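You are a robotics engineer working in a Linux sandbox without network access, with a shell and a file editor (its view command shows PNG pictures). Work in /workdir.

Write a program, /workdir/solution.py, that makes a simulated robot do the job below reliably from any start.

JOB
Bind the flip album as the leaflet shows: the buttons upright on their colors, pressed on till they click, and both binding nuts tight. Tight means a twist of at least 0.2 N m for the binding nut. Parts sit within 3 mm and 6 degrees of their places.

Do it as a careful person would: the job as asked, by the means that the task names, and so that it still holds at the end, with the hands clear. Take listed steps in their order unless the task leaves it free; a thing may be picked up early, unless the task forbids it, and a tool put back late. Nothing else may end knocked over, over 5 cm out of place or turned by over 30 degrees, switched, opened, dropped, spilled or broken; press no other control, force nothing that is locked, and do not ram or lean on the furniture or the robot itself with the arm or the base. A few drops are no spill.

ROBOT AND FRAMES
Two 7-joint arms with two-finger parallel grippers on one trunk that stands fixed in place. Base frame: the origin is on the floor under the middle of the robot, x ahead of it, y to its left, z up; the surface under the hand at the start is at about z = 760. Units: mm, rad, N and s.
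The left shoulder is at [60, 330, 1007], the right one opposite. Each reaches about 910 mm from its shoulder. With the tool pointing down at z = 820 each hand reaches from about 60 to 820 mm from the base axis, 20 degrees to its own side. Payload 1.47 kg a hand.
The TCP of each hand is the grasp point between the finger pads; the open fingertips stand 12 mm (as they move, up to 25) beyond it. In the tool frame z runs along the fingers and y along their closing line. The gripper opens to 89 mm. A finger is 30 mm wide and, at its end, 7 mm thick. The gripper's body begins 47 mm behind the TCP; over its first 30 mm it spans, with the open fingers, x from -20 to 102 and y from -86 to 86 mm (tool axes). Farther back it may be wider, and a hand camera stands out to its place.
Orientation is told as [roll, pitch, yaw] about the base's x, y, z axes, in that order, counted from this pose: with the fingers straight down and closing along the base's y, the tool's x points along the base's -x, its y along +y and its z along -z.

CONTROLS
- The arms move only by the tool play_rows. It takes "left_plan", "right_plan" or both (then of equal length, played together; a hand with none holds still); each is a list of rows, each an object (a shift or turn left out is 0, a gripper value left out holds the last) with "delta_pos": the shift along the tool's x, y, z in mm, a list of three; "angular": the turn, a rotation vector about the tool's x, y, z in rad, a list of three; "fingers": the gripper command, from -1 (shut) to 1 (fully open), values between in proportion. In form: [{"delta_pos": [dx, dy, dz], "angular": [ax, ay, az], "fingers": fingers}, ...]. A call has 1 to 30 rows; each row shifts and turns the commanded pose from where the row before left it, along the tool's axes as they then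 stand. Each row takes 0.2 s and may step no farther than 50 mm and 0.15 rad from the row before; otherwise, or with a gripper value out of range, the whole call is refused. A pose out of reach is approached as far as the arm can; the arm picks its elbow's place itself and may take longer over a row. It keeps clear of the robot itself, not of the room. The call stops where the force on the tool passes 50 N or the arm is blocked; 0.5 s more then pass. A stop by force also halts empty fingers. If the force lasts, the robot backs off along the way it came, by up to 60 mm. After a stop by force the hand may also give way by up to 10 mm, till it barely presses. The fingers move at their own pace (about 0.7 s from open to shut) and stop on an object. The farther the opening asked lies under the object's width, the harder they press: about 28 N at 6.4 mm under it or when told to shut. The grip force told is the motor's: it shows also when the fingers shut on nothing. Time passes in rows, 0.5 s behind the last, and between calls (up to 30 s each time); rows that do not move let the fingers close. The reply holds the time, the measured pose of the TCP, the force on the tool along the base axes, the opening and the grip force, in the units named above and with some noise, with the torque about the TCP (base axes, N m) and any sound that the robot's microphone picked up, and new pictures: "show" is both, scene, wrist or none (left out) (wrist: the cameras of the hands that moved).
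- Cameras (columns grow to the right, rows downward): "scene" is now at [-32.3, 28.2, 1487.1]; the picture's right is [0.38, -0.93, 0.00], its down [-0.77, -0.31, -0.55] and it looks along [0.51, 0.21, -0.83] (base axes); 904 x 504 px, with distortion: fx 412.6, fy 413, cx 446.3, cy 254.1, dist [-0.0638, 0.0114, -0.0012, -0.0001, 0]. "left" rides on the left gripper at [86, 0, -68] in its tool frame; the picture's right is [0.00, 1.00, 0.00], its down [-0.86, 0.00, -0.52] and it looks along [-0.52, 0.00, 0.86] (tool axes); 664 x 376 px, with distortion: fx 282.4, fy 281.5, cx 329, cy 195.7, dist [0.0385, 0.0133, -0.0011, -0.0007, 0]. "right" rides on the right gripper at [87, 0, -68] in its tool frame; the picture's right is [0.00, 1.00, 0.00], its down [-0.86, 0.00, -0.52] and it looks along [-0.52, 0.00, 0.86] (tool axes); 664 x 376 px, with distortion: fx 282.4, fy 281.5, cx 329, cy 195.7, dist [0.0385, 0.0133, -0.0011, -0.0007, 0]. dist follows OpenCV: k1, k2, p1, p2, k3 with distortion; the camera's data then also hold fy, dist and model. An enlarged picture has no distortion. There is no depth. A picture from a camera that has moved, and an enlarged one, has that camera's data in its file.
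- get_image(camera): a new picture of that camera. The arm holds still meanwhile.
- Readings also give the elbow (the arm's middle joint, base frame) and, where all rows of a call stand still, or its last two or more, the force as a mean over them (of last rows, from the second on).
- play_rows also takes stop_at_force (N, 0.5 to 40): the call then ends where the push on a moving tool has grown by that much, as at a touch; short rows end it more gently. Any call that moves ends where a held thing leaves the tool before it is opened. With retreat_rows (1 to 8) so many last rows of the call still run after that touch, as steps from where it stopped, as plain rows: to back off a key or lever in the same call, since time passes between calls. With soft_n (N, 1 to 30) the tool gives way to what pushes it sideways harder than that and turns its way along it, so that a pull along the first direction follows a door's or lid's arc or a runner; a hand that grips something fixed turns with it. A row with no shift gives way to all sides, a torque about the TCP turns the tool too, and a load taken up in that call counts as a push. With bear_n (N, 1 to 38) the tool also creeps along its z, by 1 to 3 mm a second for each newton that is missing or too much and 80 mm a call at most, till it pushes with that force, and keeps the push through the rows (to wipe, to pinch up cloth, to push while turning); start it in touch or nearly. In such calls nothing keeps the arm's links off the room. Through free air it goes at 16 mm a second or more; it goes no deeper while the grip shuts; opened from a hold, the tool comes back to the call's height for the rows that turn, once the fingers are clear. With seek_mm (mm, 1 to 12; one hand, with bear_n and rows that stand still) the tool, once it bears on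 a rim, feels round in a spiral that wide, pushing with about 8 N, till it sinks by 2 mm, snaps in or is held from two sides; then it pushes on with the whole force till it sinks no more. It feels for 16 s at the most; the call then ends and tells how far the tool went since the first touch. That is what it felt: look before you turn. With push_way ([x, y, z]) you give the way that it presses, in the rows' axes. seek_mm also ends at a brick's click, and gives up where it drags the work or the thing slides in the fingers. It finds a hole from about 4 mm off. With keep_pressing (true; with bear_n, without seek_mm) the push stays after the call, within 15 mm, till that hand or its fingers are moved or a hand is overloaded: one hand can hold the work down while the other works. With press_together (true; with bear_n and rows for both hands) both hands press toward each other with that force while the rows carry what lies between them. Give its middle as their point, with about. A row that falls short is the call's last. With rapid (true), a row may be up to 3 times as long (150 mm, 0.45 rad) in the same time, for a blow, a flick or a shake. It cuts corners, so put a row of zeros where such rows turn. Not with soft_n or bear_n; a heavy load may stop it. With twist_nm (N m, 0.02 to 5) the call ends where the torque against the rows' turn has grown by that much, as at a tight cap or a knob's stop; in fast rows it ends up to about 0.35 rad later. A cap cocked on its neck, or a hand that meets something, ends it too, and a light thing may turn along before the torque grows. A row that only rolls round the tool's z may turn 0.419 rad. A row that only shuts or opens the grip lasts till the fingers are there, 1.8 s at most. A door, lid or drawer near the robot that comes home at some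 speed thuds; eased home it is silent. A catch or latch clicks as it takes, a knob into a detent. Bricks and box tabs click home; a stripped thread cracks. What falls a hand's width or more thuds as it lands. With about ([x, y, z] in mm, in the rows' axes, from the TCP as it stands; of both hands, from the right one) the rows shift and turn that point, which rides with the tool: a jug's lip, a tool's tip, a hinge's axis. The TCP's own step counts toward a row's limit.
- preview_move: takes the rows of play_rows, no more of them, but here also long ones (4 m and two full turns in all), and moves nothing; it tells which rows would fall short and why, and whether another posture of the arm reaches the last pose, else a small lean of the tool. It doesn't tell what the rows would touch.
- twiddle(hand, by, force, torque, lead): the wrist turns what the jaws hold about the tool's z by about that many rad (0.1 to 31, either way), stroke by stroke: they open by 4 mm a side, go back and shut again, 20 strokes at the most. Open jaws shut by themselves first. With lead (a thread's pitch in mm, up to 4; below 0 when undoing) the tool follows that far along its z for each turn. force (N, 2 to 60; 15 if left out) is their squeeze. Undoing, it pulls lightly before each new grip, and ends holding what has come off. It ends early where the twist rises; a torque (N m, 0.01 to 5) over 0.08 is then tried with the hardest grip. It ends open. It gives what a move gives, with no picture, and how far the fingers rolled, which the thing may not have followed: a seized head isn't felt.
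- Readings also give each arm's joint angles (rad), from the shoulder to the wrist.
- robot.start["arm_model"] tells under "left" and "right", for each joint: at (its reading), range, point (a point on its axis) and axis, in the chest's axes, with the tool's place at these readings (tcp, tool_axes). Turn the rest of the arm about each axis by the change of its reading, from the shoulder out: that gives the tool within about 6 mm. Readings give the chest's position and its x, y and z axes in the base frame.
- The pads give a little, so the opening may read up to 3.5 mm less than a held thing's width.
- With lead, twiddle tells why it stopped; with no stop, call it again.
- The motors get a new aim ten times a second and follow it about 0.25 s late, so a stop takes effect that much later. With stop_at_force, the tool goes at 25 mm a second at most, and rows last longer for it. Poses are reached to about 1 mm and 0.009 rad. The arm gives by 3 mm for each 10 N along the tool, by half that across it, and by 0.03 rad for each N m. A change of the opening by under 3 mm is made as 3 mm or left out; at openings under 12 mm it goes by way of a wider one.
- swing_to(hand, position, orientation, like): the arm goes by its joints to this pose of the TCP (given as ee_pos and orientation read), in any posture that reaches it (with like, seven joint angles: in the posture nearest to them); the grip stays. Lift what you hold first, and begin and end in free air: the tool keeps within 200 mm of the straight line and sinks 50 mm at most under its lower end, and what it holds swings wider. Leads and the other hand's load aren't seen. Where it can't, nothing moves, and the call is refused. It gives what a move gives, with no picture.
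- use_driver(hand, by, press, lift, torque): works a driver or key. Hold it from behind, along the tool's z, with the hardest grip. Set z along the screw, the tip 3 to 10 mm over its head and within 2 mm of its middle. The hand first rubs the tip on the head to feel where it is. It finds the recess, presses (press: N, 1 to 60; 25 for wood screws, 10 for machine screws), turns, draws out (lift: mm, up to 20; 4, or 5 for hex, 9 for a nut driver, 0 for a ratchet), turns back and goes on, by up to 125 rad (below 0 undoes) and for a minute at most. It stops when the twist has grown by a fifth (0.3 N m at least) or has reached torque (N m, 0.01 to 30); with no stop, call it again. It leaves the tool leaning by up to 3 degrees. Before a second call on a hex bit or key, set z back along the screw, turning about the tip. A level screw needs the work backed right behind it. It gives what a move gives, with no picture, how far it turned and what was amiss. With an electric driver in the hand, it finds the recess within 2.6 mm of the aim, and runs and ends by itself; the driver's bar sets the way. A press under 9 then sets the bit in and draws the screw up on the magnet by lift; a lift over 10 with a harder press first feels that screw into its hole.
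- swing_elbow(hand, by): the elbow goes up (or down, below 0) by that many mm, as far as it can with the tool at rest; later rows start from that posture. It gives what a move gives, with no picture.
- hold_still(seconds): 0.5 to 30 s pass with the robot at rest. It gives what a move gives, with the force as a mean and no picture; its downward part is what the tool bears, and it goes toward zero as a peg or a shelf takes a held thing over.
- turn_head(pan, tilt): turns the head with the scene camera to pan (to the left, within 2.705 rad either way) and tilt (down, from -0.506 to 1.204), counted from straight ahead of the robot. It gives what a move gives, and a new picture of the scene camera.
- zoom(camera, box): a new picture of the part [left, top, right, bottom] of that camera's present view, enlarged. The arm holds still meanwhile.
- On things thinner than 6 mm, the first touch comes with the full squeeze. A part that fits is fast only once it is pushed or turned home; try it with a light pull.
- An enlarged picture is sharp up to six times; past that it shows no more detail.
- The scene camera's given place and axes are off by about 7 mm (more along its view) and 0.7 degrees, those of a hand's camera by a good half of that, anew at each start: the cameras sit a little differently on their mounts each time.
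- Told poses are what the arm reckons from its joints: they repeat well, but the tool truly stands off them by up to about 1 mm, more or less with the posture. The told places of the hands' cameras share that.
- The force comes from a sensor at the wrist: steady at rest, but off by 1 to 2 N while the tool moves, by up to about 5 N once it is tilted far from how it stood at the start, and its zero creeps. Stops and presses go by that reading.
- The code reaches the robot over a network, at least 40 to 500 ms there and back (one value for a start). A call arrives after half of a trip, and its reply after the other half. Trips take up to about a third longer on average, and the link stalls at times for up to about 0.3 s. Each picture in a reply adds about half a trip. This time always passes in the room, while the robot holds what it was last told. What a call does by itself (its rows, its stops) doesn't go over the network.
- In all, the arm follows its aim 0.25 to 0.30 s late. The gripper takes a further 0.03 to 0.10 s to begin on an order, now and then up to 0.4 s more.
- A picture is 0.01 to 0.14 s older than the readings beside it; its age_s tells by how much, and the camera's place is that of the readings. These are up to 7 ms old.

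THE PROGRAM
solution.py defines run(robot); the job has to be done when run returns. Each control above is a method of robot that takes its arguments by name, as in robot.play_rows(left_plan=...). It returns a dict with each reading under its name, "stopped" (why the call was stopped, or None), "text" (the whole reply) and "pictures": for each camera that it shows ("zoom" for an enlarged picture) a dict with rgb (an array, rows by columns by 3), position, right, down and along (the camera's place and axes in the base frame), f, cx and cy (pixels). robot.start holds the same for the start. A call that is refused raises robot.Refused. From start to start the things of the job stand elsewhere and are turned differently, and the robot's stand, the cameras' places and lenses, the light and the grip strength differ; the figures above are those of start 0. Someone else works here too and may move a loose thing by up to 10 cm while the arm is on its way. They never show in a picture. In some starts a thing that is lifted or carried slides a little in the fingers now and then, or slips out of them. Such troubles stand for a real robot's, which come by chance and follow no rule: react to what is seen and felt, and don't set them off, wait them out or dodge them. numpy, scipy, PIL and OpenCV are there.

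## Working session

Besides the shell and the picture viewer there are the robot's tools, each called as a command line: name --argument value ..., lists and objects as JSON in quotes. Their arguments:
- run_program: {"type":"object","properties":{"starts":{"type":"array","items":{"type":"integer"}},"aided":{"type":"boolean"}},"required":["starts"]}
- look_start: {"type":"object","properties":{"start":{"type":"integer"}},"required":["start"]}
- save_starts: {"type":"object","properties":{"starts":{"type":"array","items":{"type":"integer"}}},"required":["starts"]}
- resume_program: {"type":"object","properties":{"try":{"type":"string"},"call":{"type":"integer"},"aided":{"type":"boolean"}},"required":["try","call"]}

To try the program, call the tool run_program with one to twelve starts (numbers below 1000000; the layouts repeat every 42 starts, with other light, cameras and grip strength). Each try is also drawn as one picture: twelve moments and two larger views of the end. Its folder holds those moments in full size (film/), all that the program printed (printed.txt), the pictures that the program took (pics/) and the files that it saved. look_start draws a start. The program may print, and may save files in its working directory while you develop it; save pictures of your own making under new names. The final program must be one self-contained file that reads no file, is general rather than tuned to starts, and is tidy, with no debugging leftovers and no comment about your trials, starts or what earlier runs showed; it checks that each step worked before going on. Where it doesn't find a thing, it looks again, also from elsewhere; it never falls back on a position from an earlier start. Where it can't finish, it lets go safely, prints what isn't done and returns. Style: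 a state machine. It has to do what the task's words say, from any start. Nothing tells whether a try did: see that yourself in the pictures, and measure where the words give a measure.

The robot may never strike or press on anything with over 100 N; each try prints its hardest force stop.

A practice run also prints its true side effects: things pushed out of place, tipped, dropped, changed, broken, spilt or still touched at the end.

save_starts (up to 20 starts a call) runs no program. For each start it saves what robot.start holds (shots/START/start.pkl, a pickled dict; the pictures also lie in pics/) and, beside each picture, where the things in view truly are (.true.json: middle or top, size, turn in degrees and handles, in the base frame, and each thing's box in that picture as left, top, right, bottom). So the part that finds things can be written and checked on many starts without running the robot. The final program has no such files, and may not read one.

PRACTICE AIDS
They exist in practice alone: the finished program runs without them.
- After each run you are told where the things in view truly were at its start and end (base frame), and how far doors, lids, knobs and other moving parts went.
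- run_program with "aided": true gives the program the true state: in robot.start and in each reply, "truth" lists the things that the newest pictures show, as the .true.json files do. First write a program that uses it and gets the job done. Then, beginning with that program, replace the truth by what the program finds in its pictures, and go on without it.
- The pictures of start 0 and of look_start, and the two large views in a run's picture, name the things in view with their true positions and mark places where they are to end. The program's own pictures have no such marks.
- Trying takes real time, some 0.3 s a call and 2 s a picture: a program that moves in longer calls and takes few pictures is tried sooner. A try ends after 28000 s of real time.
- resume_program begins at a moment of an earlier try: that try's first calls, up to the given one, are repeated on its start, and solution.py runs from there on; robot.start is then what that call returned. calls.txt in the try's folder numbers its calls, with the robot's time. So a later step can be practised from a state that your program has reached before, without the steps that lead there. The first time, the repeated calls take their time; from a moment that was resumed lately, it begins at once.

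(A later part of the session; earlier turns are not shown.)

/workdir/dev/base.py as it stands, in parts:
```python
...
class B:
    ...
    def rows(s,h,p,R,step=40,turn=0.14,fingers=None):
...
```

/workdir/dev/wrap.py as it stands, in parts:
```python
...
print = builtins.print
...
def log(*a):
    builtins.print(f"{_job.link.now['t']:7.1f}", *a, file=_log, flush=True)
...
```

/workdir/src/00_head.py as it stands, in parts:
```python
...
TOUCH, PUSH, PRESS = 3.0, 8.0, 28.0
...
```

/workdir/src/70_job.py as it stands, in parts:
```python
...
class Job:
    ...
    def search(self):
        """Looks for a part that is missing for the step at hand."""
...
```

```bash
cd /workdir; cat > dev/nuth.py <<'E'
import sys,re,glob,numpy as np
num=lambda s:np.array(s.split(),float)
for f in sorted(sum((glob.glob(f'/workdir/runs/{r}_start*/log.txt') for r in sys.argv[2:]),[])):
    L=open(f).read().split('\n')
    for i,l in enumerate(L):
        if re.search(r' ALIGN step 1[67]',l):
            z0=num(re.search(r'\[([^\]]*)\]',L[i-1]).group(1))[2]
            m=re.search(r'nut (\S+) shift \[([^\]]*)\] turn \[[^\]]*\] \[([^\]]*)\]',L[i+1]); top=num(m.group(3))[2]
            j=i+1; hs=[]; alb=None; off=''
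            while not re.search('START_NUT|SETBACK',L[j]):
                if 'album shift' in L[j]: alb=num(re.findall(r'\[([^\]]*)\]',L[j])[1])[2]
                if 'OFFSET' in L[j]: off='off'
                if ' play ' in L[j] and alb:
                    b=re.findall(r'\[([^\]]*)\]',L[j]); hs.append(f"{top+num(b[0])[2]-z0-float(sys.argv[1])-alb-53.1:.1f}{'T' if 'stopped' in L[j] else ''}({num(b[2])[2]:.0f})")
                j+=1
            tw=[]
            for k in range(j,min(j+110,len(L))):
                if re.search('CHECK|ALIGN',L[k]): break
                if 'twid' in L[k]: tw.append(re.search(r'Tz \S+ (\S+)',L[k]).group(1)[:4])
            print(f.split('/')[3],off,'shift',m.group(2),hs[3:],L[j].split()[1],tw)
E
python dev/nuth.py 19.3 033 034 | sed 's/  */ /g'
```

```text
033_start11 shift 0.11 -0.07 -1.42 ['-2.2T(0)'] START_NUT ['17.9', '14.2']
033_start11 shift 0.62 -1.02 -3.79 ['-2.4T(0)'] START_NUT ['17.9', '14.2']
033_start12 shift 0.08 0.04 -1.21 ['-1.8T(-1)'] START_NUT ['17.9', '14.0']
033_start12 shift 0.09 0.02 -1.14 ['-1.4T(-0)'] START_NUT ['17.9', '14.5']
033_start13 shift 0.01 0.08 -1.85 ['-1.2T(1)'] START_NUT ['17.9', '14.1', '0.03']
033_start13 shift 0.05 -0. -1.53 ['-3.3(0)'] !! []
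033_start13 shift -0.05 0.04 -0.04 ['-4.5(0)'] !! []
033_start13 shift -0.03 0.06 -0.25 ['-3.4(-0)'] !! []
033_start13 shift -0.04 0.07 0.04 ['-3.0(0)'] START_NUT ['0.0', '0.0', '0.0']
033_start17 shift 0.37 -0.64 -0.84 ['-2.2T(0)'] START_NUT ['17.9', '14.3']
033_start17 shift 0.41 -0.66 -1.61 ['-2.6(0)'] START_NUT ['17.9', '14.9']
033_start3 shift 0.28 -0.26 -1.34 ['-2.4T(1)'] START_NUT ['17.9', '14.3']
033_start3 shift -0.92 1.02 -2.39 ['-2.5(2)'] START_NUT ['17.9', '14.3']
033_start4 shift -0.04 0.05 -1.12 ['0.1T(-1)'] !! []
033_start4 shift 0.09 -0.1 -0.07 ['-1.8T(-1)'] START_NUT ['17.9', '14.5']
033_start4 shift -0.07 0.02 -1.43 ['-2.1(2)'] START_NUT ['17.9', '14.4']
033_start49 shift 0.65 -1.03 -2.84 ['-0.9T(-2)'] START_NUT ['17.9', '17.1']
033_start49 shift 0.31 -0.99 -2.74 ['-2.6(-1)'] START_NUT ['17.9', '14.6']
033_start6 shift -0.15 0.16 -1.77 ['-2.2T(1)'] START_NUT ['17.9', '14.5']
033_start6 shift 0.02 0.11 -0.99 ['0.2T(1)'] !! []
033_start6 shift 0.01 -0.01 -0.02 ['-2.0T(0)'] START_NUT ['17.9', '15.0']
034_start10 off shift 0.41 -0.73 -3.35 ['-0.3T(-0)'] START_NUT ['17.9', '17.9', '0.82']
034_start14 off shift 0.33 -0.34 -2.94 ['-0.8T(1)'] START_NUT ['17.9', '17.9', '0.82']
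034_start14 off shift -0.11 0.02 -2.51 ['-3.1(0)'] START_NUT ['17.9', '14.5']
034_start15 off shift -0.03 -0.01 -3.22 ['0.1T(0)', '-0.0(2)', '-0.0(4)', '-0.1(5)', '-0.1(5)', '-0.1(7)', '-0.1(9)'] START_NUT ['17.9', '15.0']
034_start16 off shift 0.58 -0.93 -3.47 ['-0.0T(1)'] START_NUT ['17.9', '17.1']
034_start16 off shift -0.8 1.38 -1.94 ['-2.5T(0)'] START_NUT ['17.9', '14.5']
034_start18 off shift 0.04 0.1 -1.59 ['-0.4T(0)'] START_NUT ['17.9', '17.9', '0.94']
034_start18 off shift -0.06 0.22 -1.95 ['-2.8(2)'] START_NUT ['17.9', '14.5']
034_start19 off shift -0.08 0.1 -1.43 ['-3.0T(1)'] START_NUT ['17.9', '14.5']
034_start19 off shift -0.13 0.28 -1.55 ['-3.1(1)'] START_NUT ['17.9', '14.9']
034_start59 off shift -0.05 0.16 -0.58 ['-0.6T(-0)'] START_NUT ['17.9', '14.6']
034_start59 off shift -0.12 0.17 -1.69 ['-0.5T(0)'] START_NUT ['17.9', '14.8']
034_start8 off shift 0.77 -0.68 -2.13 ['0.4T(1)', '0.3(3)', '0.3(4)', '0.3(6)', '0.3(6)', '0.2(7)', '-0.6T(-0)'] START_NUT ['17.9', '17.9', '1.1']
034_start8 off shift 0.15 -0.02 -2.59 ['-1.6T(0)'] START_NUT ['17.9', '14.4']
```

```bash
cd /workdir; cat > dev/coax.py <<'E'
import sys,re,glob,numpy as np
num=lambda s:np.array(s.split(),float)
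tot=0
for f in sorted(sum((glob.glob(f'/workdir/runs/{r}_start*/log.txt') for r in sys.argv[1:]),[])):
    L=open(f).read().split('\n')
    for i,l in enumerate(L):
        if re.search(r' INSERT step',l):
            j=i+1; rows=[]; off=''
            while not re.search('START_NUT|SETBACK|SLIDE|PRESS',L[j]):
                if 'OFFSET' in L[j]: off=num(re.findall(r'\[([^\]]*)\]',L[j])[0])[:2].round(1)
                if ' play ' in L[j]:
                    b=re.findall(r'\[([^\]]*)\]',L[j]); rows.append((num(b[0]),num(b[2]),'T' if 'stopped' in L[j] else ''))
                j+=1
            tot+=1
            if len(rows)>4:
                p0,f0,_=rows[2]
                print(f.split('/')[3][4:],'st',l.split()[3],'off',off,L[j].split()[1],' '.join(f"{t}[{(p-p0)[0]:.1f},{(p-p0)[1]:.1f},{(p-p0)[2]:.1f}|{(F-f0)[0]:.1f},{(F-f0)[1]:.1f},{(F-f0)[2]:.0f}]" for p,F,t in rows[3:10]))
print(tot)
E
python dev/coax.py 034 | cut -c1-250
```

```text
start10 st 2 off [-0.4  0.9] SLIDE T[-0.2,-0.2,-3.8|-0.2,-0.4,0] [0.2,-0.2,-5.9|0.0,-0.3,-0] T[-0.1,-0.2,-7.5|0.4,-1.3,0]
start10 st 6 off [-0.6  1. ] SLIDE T[0.4,0.2,-3.2|-0.1,-0.5,0] [0.5,0.1,-3.4|-0.1,-0.5,2] [0.0,-0.3,-6.2|-0.2,0.5,0] [0.9,-0.2,-8.1|-0.2,-0.1,0]
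start10 st 8 off [0.6 0.7] SLIDE T[-0.1,-0.1,-3.2|-0.3,0.0,1] [-0.3,-0.1,-3.5|-0.2,-0.1,3] [0.1,-0.1,-3.6|-0.9,-0.4,4] [-0.2,-0.2,-3.9|0.1,-0.3,4] [-1.2,-0.6,-5.9|0.0,-0.1,0] [-2.0,-0.5,-8.2|0.4,-0.3,0]
start10 st 14 off [ 0.  -0.9] SLIDE T[0.5,0.4,-4.5|-0.3,0.1,1] [0.9,0.4,-4.7|-1.0,0.5,4] [-0.4,0.5,-6.9|0.0,0.5,0] [0.0,0.5,-7.9|0.4,0.1,0]
start10 st 15 off [-1.3  0.1] SLIDE T[0.9,-0.2,-3.3|-0.3,-0.3,-0] [0.3,-0.1,-4.6|-0.1,-0.6,0] [0.6,0.4,-7.5|0.6,-0.7,0]
start14 st 2 off [-0.4  0.9] SLIDE T[0.4,-0.2,-2.9|-0.2,-1.1,1] [0.0,-0.2,-4.5|-0.1,-0.6,-0] [-0.1,-0.4,-7.6|0.3,-0.5,-0]
start14 st 6 off [-0.6  1. ] SLIDE T[0.2,-0.2,-2.8|0.2,0.1,0] [0.1,0.1,-4.4|0.1,0.4,0] [-0.2,-0.1,-7.1|0.0,0.5,0]
start15 st 16 off [ 1.1 -0.3] START_NUT T[0.5,-0.2,-3.6|-0.2,-0.5,1] [0.6,-0.2,-3.7|-0.4,-0.3,2] [0.4,-0.2,-3.7|0.7,-0.2,4] [0.6,0.0,-3.8|-0.8,-1.1,5] [0.7,0.1,-3.8|-0.8,-0.8,6] [0.7,0.1,-3.8|-0.8,-0.1,7] [0.5,0.1,-3.8|0.3,-0.8,9]
start16 st 1 off [0.8 1. ] SLIDE T[0.4,0.0,-3.2|-0.2,-0.1,1] [0.4,0.0,-3.3|-0.4,0.1,2] [0.4,0.0,-3.4|-0.8,-0.5,4] [-0.5,-0.6,-6.1|0.0,0.1,0] [-0.7,-0.4,-8.7|-0.1,-0.2,0]
start16 st 2 off [-0.4  0.9] SLIDE T[0.4,-0.1,-3.6|-0.2,-0.3,0] [0.2,-0.2,-5.3|0.0,0.1,-0] T[-0.2,0.4,-7.5|-0.3,-0.5,-0]
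start16 st 3 off [ 0.4 -0.8] SLIDE T[0.5,0.2,-2.3|-0.3,0.5,0] [0.8,0.1,-2.4|0.1,0.2,2] [0.4,1.5,-5.0|-0.1,-0.2,0] [0.7,1.0,-6.6|-0.4,0.1,0]
start16 st 5 off [ 0. -1.] SLIDE T[0.3,0.0,-2.8|-0.4,0.5,0] [0.6,-0.2,-2.9|-0.2,0.3,2] [-0.5,0.2,-4.8|0.7,0.4,-0] [-0.4,0.4,-8.2|-0.1,0.2,-0]
start18 st 1 off [0.8 1. ] SLIDE T[-0.2,0.8,-4.0|-0.2,-0.1,0] [-0.1,0.8,-5.9|0.2,0.0,0] [-0.5,-0.5,-7.1|0.3,-0.2,0]
start18 st 2 off [-0.4  0.9] SLIDE T[0.1,-0.3,-3.0|0.0,-0.1,0] [0.0,-0.3,-3.3|-0.1,-0.3,1] [-0.1,-0.4,-6.1|0.0,0.1,-0] [-0.9,-0.4,-7.9|-0.2,0.0,-0]
start18 st 8 off [0.6 0.7] SLIDE T[0.1,0.1,-3.1|0.0,-0.4,0] [0.5,0.0,-3.3|-0.6,0.4,3] [0.1,-0.2,-3.5|-0.1,0.1,3] [-0.8,0.0,-5.5|1.0,-2.2,0] [-0.5,-0.4,-8.3|0.2,-0.9,0]
start18 st 9 off [0.2 0.8] SLIDE T[0.5,0.0,-2.0|-0.7,0.2,0] [0.4,-0.1,-4.0|-0.4,-0.5,0] [-1.1,0.0,-7.8|-0.6,-0.1,0]
start18 st 14 off [ 0.  -0.9] SLIDE T[0.1,0.2,-3.4|-0.3,0.6,-0] [0.2,0.3,-3.6|-0.2,0.6,3] [0.5,0.3,-3.8|-1.2,0.7,3] [-0.7,1.0,-7.4|0.1,0.0,-0] [-0.3,0.8,-7.6|0.0,-0.1,-0]
start18 st 15 off [-1.3  0.1] SLIDE T[0.2,-0.5,-1.3|1.3,-0.5,0] [0.9,-0.3,-1.7|1.3,-0.4,3] [0.9,-0.3,-1.8|1.7,0.2,4] [0.9,-0.1,-2.0|2.7,-0.4,3] [0.8,-0.7,-4.5|0.8,0.4,-0] [1.6,-0.4,-7.8|0.5,-0.1,0]
start19 st 2 off [-0.4  0.9] !! T[0.1,0.3,-2.3|-0.1,-0.2,0] [1.0,0.1,-2.4|-0.3,0.4,4] [0.6,0.1,-2.4|0.2,-0.7,3] [0.6,0.2,-2.5|0.2,-0.4,4] [0.6,0.2,-2.5|-0.3,-0.1,6] [0.5,0.3,-2.5|1.1,-0.1,6] T[-0.4,0.1,-2.2|0.4,0.2,1]
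start19 st 3 off [ 0.4 -0.8] !! T[0.5,-0.3,-2.8|-0.3,-0.1,1] [0.6,0.4,-3.0|0.3,-1.3,2] [0.6,0.4,-3.1|0.0,0.8,4] [0.6,0.2,-3.1|0.0,0.6,4] [0.4,0.2,-3.2|1.5,0.0,5] [0.5,0.2,-3.2|-0.2,-0.1,5] T[0.3,0.3,-3.0|-0.1,-0.5,1]
start19 st 7 off [-0.3  0.9] !! T[0.4,0.1,-2.0|-0.2,0.4,1] [0.8,0.0,-2.2|-0.9,0.7,4] [0.8,0.0,-2.2|0.4,-0.9,3] [0.9,0.0,-2.2|-0.4,0.6,5] [0.6,0.0,-2.2|1.7,-0.5,4] [0.5,0.0,-2.3|1.0,0.0,6] T[-0.8,0.4,-2.5|0.2,-0.4,1]
start19 st 9 off [0.2 0.8] SLIDE T[0.1,-0.2,-3.2|-0.3,-0.1,0] [0.2,-0.1,-5.0|-0.2,-0.3,0] [-0.9,0.0,-8.4|-0.2,-0.1,0]
start59 st 1 off [0.8 1. ] !! T[-0.1,-0.1,-1.3|-0.3,0.2,1] [0.0,-0.2,-1.5|-0.3,0.1,2] [-0.2,-0.2,-1.6|0.6,0.4,3] [0.2,-0.2,-1.5|-0.6,-0.6,4] [0.0,-0.1,-1.6|0.3,-0.6,5] [0.0,0.0,-1.6|0.3,-0.3,5] T[0.0,0.1,-1.7|-0.2,0.0,1]
start59 st 2 off [-0.4  0.9] SLIDE T[0.3,-0.3,-4.6|0.3,-0.1,0] [-0.4,0.2,-6.6|-0.2,-0.4,-0] [-0.5,0.3,-7.8|-0.2,-1.3,0]
start59 st 5 off [ 0. -1.] SLIDE T[0.2,0.2,-3.3|-0.4,0.2,1] [0.2,0.2,-3.5|-0.5,0.1,2] [-0.5,-0.3,-6.2|0.0,0.1,0] [-0.4,0.1,-7.9|0.0,0.0,0]
start59 st 7 off [-0.3  0.9] !! T[-0.1,-0.1,-3.6|-0.1,-0.1,1] [0.1,-0.2,-3.7|-0.1,-0.2,2] [0.1,-0.2,-3.7|0.4,0.0,3] [-0.2,-0.2,-3.7|0.6,-0.6,4] [-0.2,-0.1,-3.7|0.4,-0.4,4] [0.4,-0.1,-3.7|-0.7,-0.5,6] T[0.2,0.2,-3.5|-0.7,-0.4,2]
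start59 st 8 off [0.6 0.7] SLIDE T[0.2,-0.7,-3.9|-0.2,0.0,0] [0.3,-0.7,-6.1|-0.1,0.0,0] [0.5,-1.0,-6.9|-0.3,-1.7,1]
start59 st 15 off [-1.3  0.1] SLIDE T[-0.3,0.1,-3.2|0.4,-0.2,0] [-0.1,0.1,-3.6|0.7,-0.3,1] [0.0,0.1,-5.9|0.9,-0.4,0] [-0.1,-0.9,-8.2|0.4,-0.2,0]
start8 st 1 off [0.8 1. ] !! T[0.7,0.1,-2.6|-0.3,0.3,1] [0.8,0.0,-2.7|-0.4,0.6,2] [1.1,0.1,-2.7|0.2,0.0,4] [1.6,0.0,-3.0|-0.9,0.9,5] [1.4,-0.2,-3.0|-0.9,-0.1,6] [0.9,-0.1,-2.8|-0.4,-1.3,5] T[-0.1,0.4,-3.0|0.1,-0.3,1]
start8 st 3 off [ 0.4 -0.8] SLIDE T[0.3,0.0,-1.6|-0.1,0.1,-0] [0.5,0.0,-2.1|-0.6,1.0,3] [-1.3,0.6,-4.3|-0.2,0.3,-0] [-1.0,0.6,-7.7|-0.1,0.1,0]
start8 st 5 off [ 0. -1.] SLIDE T[1.0,-0.2,-2.8|-0.2,-0.1,1] [0.8,0.0,-4.1|0.1,-0.2,0] [0.1,1.1,-7.7|0.0,-0.3,-0]
start8 st 8 off [0.6 0.7] SLIDE T[0.5,-0.5,-3.0|-0.3,-0.2,1] [0.6,-0.5,-3.0|-0.6,-0.1,2] [0.7,-0.6,-3.2|-1.1,0.0,4] [-0.9,-0.7,-5.4|0.7,-1.7,0] T[-1.3,-0.6,-7.9|0.2,-1.2,1]
start8 st 15 off [-1.3  0.1] SLIDE T[0.6,-0.1,-1.9|0.2,0.0,0] [0.8,-0.1,-2.2|1.6,0.6,2] [0.3,0.2,-3.3|0.9,0.1,-0] [0.9,0.1,-6.2|0.2,0.3,-0]
start8 st 16 off [ 1.1 -0.3] START_NUT T[0.2,0.1,-3.7|-0.4,0.0,1] [0.3,0.0,-3.8|-0.4,-0.1,3] [0.1,0.0,-3.8|0.4,0.4,4] [0.2,-0.1,-3.8|0.0,0.7,6] [0.1,0.0,-3.8|0.3,-0.7,6] [0.0,-0.1,-3.9|1.2,-0.5,7] T[-1.5,0.6,-4.7|-0.4,0.0,-0]
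148
```

```bash
cd /workdir; ls; ls src dev; wc -l src/*; cat build.sh; cat src/00_head* src/10_geometry* src/15_outline* src/20_view*
```

```text
build.sh
dev
pics
runs
shots
solution.py
src
start0
dev:
b1.py
base.py
c1.py
c2.py
c3.py
c4.py
c5.py
c6.py
calib_joint.pkl
calib_page.pkl
coax.py
e0.npy
e_cam.npy
e_ee.npy
ed.py
exp_nut.py
exp_off.py
exp_reach.py
fit0.py
g1.py
h1.py
h2.py
ins.py
k1.py
lg.sh
lib.py
mont.py
n1.py
n2.py
n3.py
nuth.py
ortho.py
p0.py
p1.py
p2.py
p3.py
phys.py
phys0.py
phys2.py
phys3.py
phys4.py
phys5.py
phys6.py
s1.py
s2.py
s3.py
s4.py
show.py
slides.py
src_033
sum.py
sv.py
t1.py
t2.py
t3.py
t4.py
t5.py
t6.py
tt.py
u1.py
u2.py
u3.py
u4.py
u5.py
u6.py
u7.py
u8.py
u9.py
v1.py
v2.py
v3.py
v4.py
v5.py
v6.py
v7.py
w1.py
w2.py
w3.py
w4.py
wrap.py

src:
00_head.py
10_geometry.py
15_outline.py
20_view.py
30_parts.py
35_bench.py
40_survey.py
50_hand.py
60_plan.py
70_job.py
   66 src/00_head.py
   62 src/10_geometry.py
   83 src/15_outline.py
  174 src/20_view.py
  197 src/30_parts.py
  102 src/35_bench.py
  215 src/40_survey.py
  324 src/50_hand.py
  108 src/60_plan.py
  435 src/70_job.py
 1766 total
#!/bin/bash
cd /workdir
cat src/[0-9]*.py > solution.py
[ "$1" = final ] || cat dev/wrap.py >> solution.py
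python -c "import ast;ast.parse(open('solution.py').read())"
"""Binds the flip album as its leaflet shows.

The head camera finds the board and the parts on and round it. Each part is then measured with a hand
camera, picked up, measured again in the fingers, and put in its place under force control; a look at
the album confirms each step. A part that lies badly or out of the placing hand's reach is first set
down on a free spot of the board. Units: mm, rad, N and N m; poses are 4 x 4 matrices in the base frame.
"""
from collections import Counter, namedtuple
from contextlib import suppress
from functools import lru_cache
from itertools import islice, product

import cv2
import numpy as np
from scipy.spatial import cKDTree
from scipy.spatial.transform import Rotation

# The workplace
TABLE_Z = 760.0
BOARD_HALF = (114.4, 405.0)
BOARD_DEPTH = 6.0
BOARD_Z = TABLE_Z + BOARD_DEPTH
RISER_Z = BOARD_Z + 9           # pages, spacers and washers are laid out on risers
CLUTTER_Z = TABLE_Z + 11        # the top of the flat things that lie on the table
WALL_X = BOARD_HALF[0] + 40     # this far behind the board's middle things stand that lean away from it
WALL_SLOPE = 0.3

# The album, whose frame lies in the middle of the back cover's top face, with x toward the posts
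ALBUM_Z = BOARD_Z + 14.8
POST_X, POST_Y, POST_HEIGHT = 20.0, 40.0, 53.1
PEG_X, PEG_HEIGHT, FIELD_RADIUS = -13.0, 4.4, 12.42
THREAD_PITCH, THREAD_LENGTH, NUT_TEETH = 1.0, 8.8, 24
NUT_ENTRY = 3.0                 # how far a nut slides over its post before the thread begins
NUT_RUN = 18.0                  # how far a nut is run down at a time
NUT_TWIST, LEAST_TWIST = 0.28, 0.23  # the twist that a nut is given, and the least that counts as tight

# The robot
SHOULDER = np.array([60.0, 330.0, 1007.0])
WRIST_LENGTH, SHOULDER_OFFSET, ARM_LENGTH = 247.0, 76.0, 630.0
MAX_ROLL = 2.7                  # of the last joint, either way
LOW_ELBOW = -0.7                # the second joint's angle under which reaching out would wind the shoulder round
POSTURE = (0.0, -0.7, -0.45, 2.18, -0.3, 1.5)  # of the first six joints at rest
GIVE = 0.5                      # of the arm along the tool, in mm for each N
FULL_OPENING, LOOKING_OPENING = 89.0, 70.0
CAMERA_PLACE, CAMERA_TILT = (86.5, 0, -67.5), 0.544
UP = np.array([0.0, 0.0, 1.0])
DOWN = np.diag([-1.0, 1.0, -1.0, 1.0])
PARK = np.array([330.0, 540.0, 1060.0])

# Handling
SQUEEZE, RELEASE = 7.0, 4.0     # the opening asked under a part's width to hold it, and over it to let go
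CLEARANCE = 10.0                # over everything on the way
LOWEST_TRAVEL = BOARD_Z + 26
MOST_TOOL_TILT, MOST_DROP = 0.7, 3.0
TOUCH, PUSH, PRESS = 3.0, 8.0, 28.0
MAKESHIFT = 10                  # the penalty of a hold that is only used when there is no other way
MAX_SETBACKS = 12               # in one step of the leaflet

# Pictures
FAINTEST_EDGE, FAIR_EDGE, CLEAR_EDGE = 0.8, 3.0, 5.0


class Setback(Exception):
    """Something went otherwise than planned."""


# ---------------------------------------------------------------- poses (4 x 4, mm and rad)

def pose(place=(0, 0, 0), turn=(0, 0, 0)):
    """The pose with that origin, turned by that rotation vector."""
    T = np.eye(4)
    T[:3, :3] = cv2.Rodrigues(np.array(turn, float))[0]
    T[:3, 3] = place
    return T


def level(x, y, z, yaw=0.0):
    return pose((x, y, z), (0, 0, yaw))


def shifted(T, by):
    return pose(by) @ T


def moved(T, points):
    return np.asarray(points, float) @ T[:3, :3].T + T[:3, 3]


def turn_of(T):
    return Rotation.from_matrix(T[:3, :3]).as_rotvec()


def yaw_of(T):
    """The turn about the vertical that is left once the lean of a z-up pose is taken out."""
    return np.arctan2(T[1, 0] - T[0, 1], T[0, 0] + T[1, 1])


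def lean_of(T):
    """The level rotation vector that tips the vertical onto the pose's z."""
    return turn_of(T @ pose(turn=(0, 0, -yaw_of(T))))


def tilt_of(T):
    return np.arccos(np.clip(T[2, 2], -1, 1))


def wrapped(angle):
    return (angle + np.pi) % (2 * np.pi) - np.pi


def apart(A, B):
    """The level distance between two poses."""
    return np.hypot(*(A[:2, 3] - B[:2, 3]))


def levelled(T, z=None):
    return level(T[0, 3], T[1, 3], T[2, 3] if z is None else z, yaw_of(T))


def raised(T, by):
    return shifted(T, (0, 0, by))


def ring(radius, count):
    """Level vectors of that length, evenly all round."""
    return [radius * np.array([np.cos(a), np.sin(a), 0]) for a in np.arange(count) * 2 * np.pi / count]


# ---------------------------------------------------------------- outlines (points, tangents) and solids

def joined(*outlines):
    return tuple(np.vstack(group) for group in zip(*outlines))


def line(a, b, pitch=2.0):
    a, b = np.array(a, float), np.array(b, float)
    length = np.linalg.norm(b - a)
    n = max(1, round(length / pitch))
    return a + (np.arange(n)[:, None] + 0.5) / n * (b - a), np.tile((b - a) / length, (n, 1))


def polygon(corners, pitch=0.55):
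    points = np.array([(*map(float, corner.split(',')), 0) for corner in corners.split()])
    return joined(*(line(a, b, pitch) for a, b in zip(points, np.roll(points, 1, 0))))


def arc(x, y, z, radius, middle=0.0, half=np.pi, pitch=1.0):
    n = max(6, round(2 * half * radius / pitch))
    a = middle + half * (2 * (np.arange(n) + 0.5) / n - 1)
    return (np.c_[x + radius * np.cos(a), y + radius * np.sin(a), np.full(n, z)],
            np.c_[-np.sin(a), np.cos(a), np.zeros(n)])


def box(x, y, z, half_x, half_y, corner=3.0, pitch=2.0, eye=None, depth=0.0):
    """A level rectangle; with eye and depth, the silhouette of the block under it."""
    sides = []
    for s in (-1, 1):
        zx, zy = (z - depth * (eye is not None and s * (eye[k] - (x, y)[k]) > (half_x, half_y)[k]) for k in (0, 1))
        sides += [line((x + s * half_x, y - half_y + corner, zx), (x + s * half_x, y + half_y - corner, zx), pitch),
                  line((x - half_x + corner, y + s * half_y, zy), (x + half_x - corner, y + s * half_y, zy), pitch)]
    return joined(*sides)


def facing(eye, x, y, radius):
    """The middle and the half width (angles) of the side of an upright cylinder that shows from eye."""
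    away = np.hypot(eye[0] - x, eye[1] - y)
    return np.arctan2(eye[1] - y, eye[0] - x), np.arccos(min(0.99, radius / max(away, 1e-6)))


def flanks(eye, x, y, top, bottom, radius):
    """The two lines that bound an upright cylinder as seen from eye."""
    toward, half = facing(eye, x, y, radius)
    spots = [(x + radius * np.cos(toward + s * half), y + radius * np.sin(toward + s * half)) for s in (-1, 1)]
    return joined(*(line((*spot, top), (*spot, bottom), 1.0) for spot in spots))


def drum(eye, radius, top, bottom):
    """The silhouette of a cylinder about the z axis."""
    toward, half = facing(eye, 0, 0, radius)
    rims = [arc(0, 0, z, radius, toward + np.pi, np.pi - half) if shown else arc(0, 0, z, radius, toward, half)
            for z, shown in ((top, eye[2] > top), (bottom, eye[2] < bottom))]
    return joined(*rims, flanks(eye, 0, 0, top, bottom, radius))


def knurl(z, radius, middle=0.0, half=np.pi):
    """A toothed rim about the z axis."""
    a = np.arange(2 * NUT_TEETH + 1) * np.pi / NUT_TEETH
    corners = radius * (1 - 0.045 * (np.arange(len(a)) % 2))[:, None] * np.c_[np.cos(a), np.sin(a), 0 * a] + (0, 0, z)
    sides, shown = np.diff(corners, axis=0), np.abs(wrapped(a[1:] - middle)) <= half
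    return (corners[:-1] + sides / 2)[shown], (sides / np.linalg.norm(sides, axis=1, keepdims=True))[shown]


def span(low, high, pitch):
    return np.linspace(low, high, int(np.ceil(abs(high - low) / pitch)) + 1)


def lattice(xs, ys, zs):
    return np.stack(np.meshgrid(xs, ys, zs), -1).reshape(-1, 3)


def block(x, y, half_x, half_y, top, bottom=None):
    """Points that fill a block."""
    return lattice(span(x - half_x, x + half_x, 0.9), span(y - half_y, y + half_y, 0.9),
                   span(top, top if bottom is None else bottom, 3.0))


def cylinder(x, y, radius, top, bottom=None):
    points = block(x, y, radius, radius, top, bottom)
    return points[np.hypot(points[:, 0] - x, points[:, 1] - y) <= radius + 0.2]


# ---------------------------------------------------------------- pictures and edge fitting

def told_camera(picture):
    u, _, v = np.linalg.svd(np.array([picture['right'], picture['down'], picture['along']]).T)
    T = pose(picture['position'])
    T[:3, :3] = u @ v
    return T


class View:
    """A picture, free of distortion, and the pose of the camera that took it."""

    def __init__(self, picture, camera=None):
        self.camera = told_camera(picture) if camera is None else camera
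        self.f = picture['f']
        self.centre = np.array([picture['cx'], picture['cy']])
        self.rgb = np.ascontiguousarray(picture['rgb'])
        if picture.get('dist') is not None:
            lens = np.array([[self.f, 0, picture['cx']], [0, self.f, picture['cy']], [0, 0, 1]])
            actual = lens.copy()
            actual[1, 1] = picture.get('fy', self.f)
            self.rgb = cv2.undistort(self.rgb, actual, np.array(picture['dist'], float), None, lens)
        self.size = np.array(self.rgb.shape[1::-1])
        self.tone = toned(self.rgb, 1.0)
        self.hidden = np.zeros(self.rgb.shape[:2], np.uint8)

    def project(self, points):
        d = (np.asarray(points, float) - self.camera[:3, 3]) @ self.camera[:3, :3]
        return d[..., :2] / np.maximum(d[..., 2:], 1.0) * self.f + self.centre

    def shows(self, uv, border=3):
        inside = np.all((uv >= border) & (uv < self.size - 1 - border), axis=-1)
        u, v = np.moveaxis(np.clip(uv, 0, self.size - 1).astype(int), -1, 0)
        return inside & (self.hidden[v, u] == 0)

    def hide(self, points):
        hull = cv2.convexHull(np.clip(self.project(points), -1e4, 1e4).astype(np.int32))
        cv2.fillConvexPoly(self.hidden, hull, 1)

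    def slid(self, T, z):
        """The pose that looks the same as T but lies at height z."""
        ray = T[:3, 3] - self.camera[:3, 3]
        return shifted(T, ray * (z - T[2, 3]) / ray[2])

    def mm_per_pixel(self, point):
        return (point - self.camera[:3, 3]) @ self.camera[:3, 2] / self.f

    def flattened(self, T, half, step):
        """The plane z = 0 of T as seen from above (rows along x, columns along y), and where it shows."""
        xs, ys = (np.arange(-round(h / step), round(h / step) + 1) * step for h in half)
        uv = self.project(moved(T, np.stack(np.broadcast_arrays(xs[:, None], ys[None], 0.0), -1)))
        shrink = step / self.mm_per_pixel(T[:3, 3])
        source = cv2.GaussianBlur(self.rgb, (0, 0), 0.35 * shrink) if shrink > 1.5 else self.rgb
        flat = cv2.remap(source, uv.astype(np.float32), None, cv2.INTER_LINEAR, borderMode=cv2.BORDER_REPLICATE)
        return flat, self.shows(uv)

    def edges(self, points, tangents, reach):
        """For each model point: the image normal, the offset along it to the best edge, whether the
        point is in sight, and how clear that edge is (0 to 1)."""
        uv = self.project(points)
        along = self.project(points + 0.01 * tangents) - uv
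        along /= np.linalg.norm(along, axis=1, keepdims=True) + 1e-12
        normal = along[:, ::-1] * (1, -1)
        steps = np.arange(-reach - 1.5, reach + 1.6, 0.5)
        line = uv[:, None] + steps[None, :, None] * normal[:, None]
        profile = np.mean([cv2.remap(self.tone, (line + k * along[:, None]).astype(np.float32), None,
                                     cv2.INTER_LINEAR, borderMode=cv2.BORDER_REPLICATE)
                           for k in (-3, -1.5, 0, 1.5, 3)], axis=0)
        slope = np.linalg.norm(profile[:, 2:] - profile[:, :-2], axis=2)
        steps, middle = steps[2:-2], slope[:, 1:-1]
        peak = (middle >= slope[:, :-2]) & (middle >= slope[:, 2:]) & (middle > FAINTEST_EDGE)
        merit = peak * np.sqrt(middle) * np.exp(-(steps / reach) ** 2)
        i, j = np.arange(len(uv)), merit.argmax(1)
        a, b, c = slope[i, j], slope[i, j + 1], slope[i, j + 2]
        offset = steps[j] + np.clip(0.25 * (a - c) / np.minimum(a - 2 * b + c, -1e-6), -0.5, 0.5)
        shown = self.shows(uv)
        return normal, offset, shown, (shown & (merit[i, j] > 0)) * b * b / (b * b + FAIR_EDGE ** 2)


def toned(rgb, blur):
    """Brightness on a scale on which edges in shadow count nearly as much as lit ones."""
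    return cv2.GaussianBlur(16 * np.sqrt(rgb.astype(np.float32) + 4), (0, 0), blur)


def refine(views, outline, T, spread, reaches):
    """Fits the pose T of an outline to the edges in the views.

    outline(view, eye) gives points and tangents in the thing's frame; spread tells how far T may be off
    (three shifts, three turns); reaches are the search widths in mm. Returns the pose and the share of
    the outline that lies on edges.
    """
    spread = np.array(spread, float)
    nudges = np.eye(6) * (0.05, 0.05, 0.05, 0.001, 0.001, 0.001)
    x = np.zeros(6)
    for reach in (*reaches, reaches[-1]):
        now, columns = T @ pose(x[:3], x[3:]), []
        for view in views:
            points, tangents = outline(view, moved(np.linalg.inv(now), view.camera[:3, 3]))
            pixels = max(2.0, reach / view.mm_per_pixel(now[:3, 3]))
            normal, *found = view.edges(moved(now, points), tangents @ now[:3, :3].T, pixels)
            uv = view.project(moved(now, points))
            slopes = [((view.project(moved(T @ pose(*np.split(x + n, 2)), points)) - uv) * normal).sum(1) / n.max()
                      for n in nudges]
            columns.append((np.array(slopes).T, *found))
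        J, gap, shown, clear = map(np.concatenate, zip(*columns))
        if clear.sum() < 8:
            return T, 0.0
        step, scale = np.zeros(6), max(0.5, pixels / 4)
        for _ in range(6):
            weight = clear / (scale ** 2 + (gap - J @ step) ** 2)
            step = np.linalg.solve(J.T @ (J * weight[:, None]) + np.diag(spread ** -2),
                                   J.T @ (gap * weight) - x / spread ** 2)
        x += step
    on_edge = np.abs(gap - J @ step) < max(1.0, 0.15 / views[0].mm_per_pixel(T[:3, 3]))
    return T @ pose(x[:3], x[3:]), clear[on_edge].sum() / shown.sum()


def edge_field(flat, shown):
    """Edge directions (as the cosine and sine of the doubled angle), at about equal weight for all edges."""
    tone = toned(flat, 0.7)
    dx, dy = (cv2.Sobel(tone, cv2.CV_32F, *order, scale=1 / 8) for order in ((0, 1), (1, 0)))
    weight = cv2.erode(shown.astype(np.uint8), np.ones((5, 5))) / ((dx * dx + dy * dy).sum(2) + CLEAR_EDGE ** 2)
    return [cv2.GaussianBlur((c.sum(2) * weight).astype(np.float32), (0, 0), 0.7)
            for c in (dx * dx - dy * dy, 2 * dx * dy)]


def match(field, step, outline, yaws, eye):
    """How well an outline, as it looks from eye, fits at each cell of an edge field, and at which yaw best."""
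    best, best_yaw = np.full(field[0].shape, -1, np.float32), np.zeros(field[0].shape, np.float32)
    for yaw in yaws:
        spun = level(0, 0, 0, yaw)
        points, tangents = (a @ spun[:3, :3].T for a in outline(eye @ spun[:3, :3]))
        flat, ahead = ((eye + (p - eye) * eye[2] / (eye[2] - p[:, 2:]))[:, :2]
                       for p in (points, points + 0.01 * tangents))
        angle = 2 * np.arctan2(*(ahead - flat).T[::-1]) + np.pi
        cells = np.round(flat / step).astype(int)
        half = np.abs(cells).max(0)
        score = 0
        for channel, weights in zip(field, (np.cos(angle), np.sin(angle))):
            kernel = np.zeros(2 * half + 1, np.float32)
            np.add.at(kernel, tuple((cells + half).T), weights / len(points))
            score = score + cv2.filter2D(channel, -1, kernel, borderType=cv2.BORDER_CONSTANT)
        best_yaw[score > best] = yaw
        best = np.maximum(best, score)
    return best, best_yaw


def peaks(score, step, gap, count):
    """The highest places of a map, at least gap mm apart, as (score, x, y, cell) counted from its middle."""
    score, found = score.copy(), []
    for _ in range(count):
        cell = np.unravel_index(score.argmax(), score.shape)
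        found.append((float(score[cell]), *((np.array(cell) - np.array(score.shape) // 2) * step), cell))
        cv2.circle(score, (int(cell[1]), int(cell[0])), int(gap / step), -9.0, -1)
    return found


def locate(view, outline, guesses, within, yaws, spread, step=0.6, tries=3):
    """Searches round each guessed pose, in its plane, and fits the best finds. Returns pose and score."""
    finds = []
    for guess in guesses:
        eye = moved(np.linalg.inv(guess), view.camera[:3, 3])
        extent = np.max([np.abs(moved(level(0, 0, 0, yaw), outline(eye)[0])) for yaw in yaws], axis=(0, 1))
        field = edge_field(*view.flattened(guess, extent[:2] + extent[2] + within + 2, step))
        score, yaw = match(field, step, outline, yaws, eye)
        near = tuple(slice(n // 2 - int(within / step), n // 2 + int(within / step) + 1) for n in score.shape)
        finds += [(value, guess @ level(x, y, 0, yaw[near][cell]))
                  for value, x, y, cell in peaks(score[near], step, 4 * step, max(2, tries // len(guesses)))]
    finds.sort(key=lambda find: -find[0])
    reaches = step * np.array([2.0, 1.4, 0.9, 0.7])
    return max((refine([view], lambda _, eye: outline(eye), T, spread, reaches) for _, T in finds[:tries]),
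               key=lambda fit: fit[1])
```

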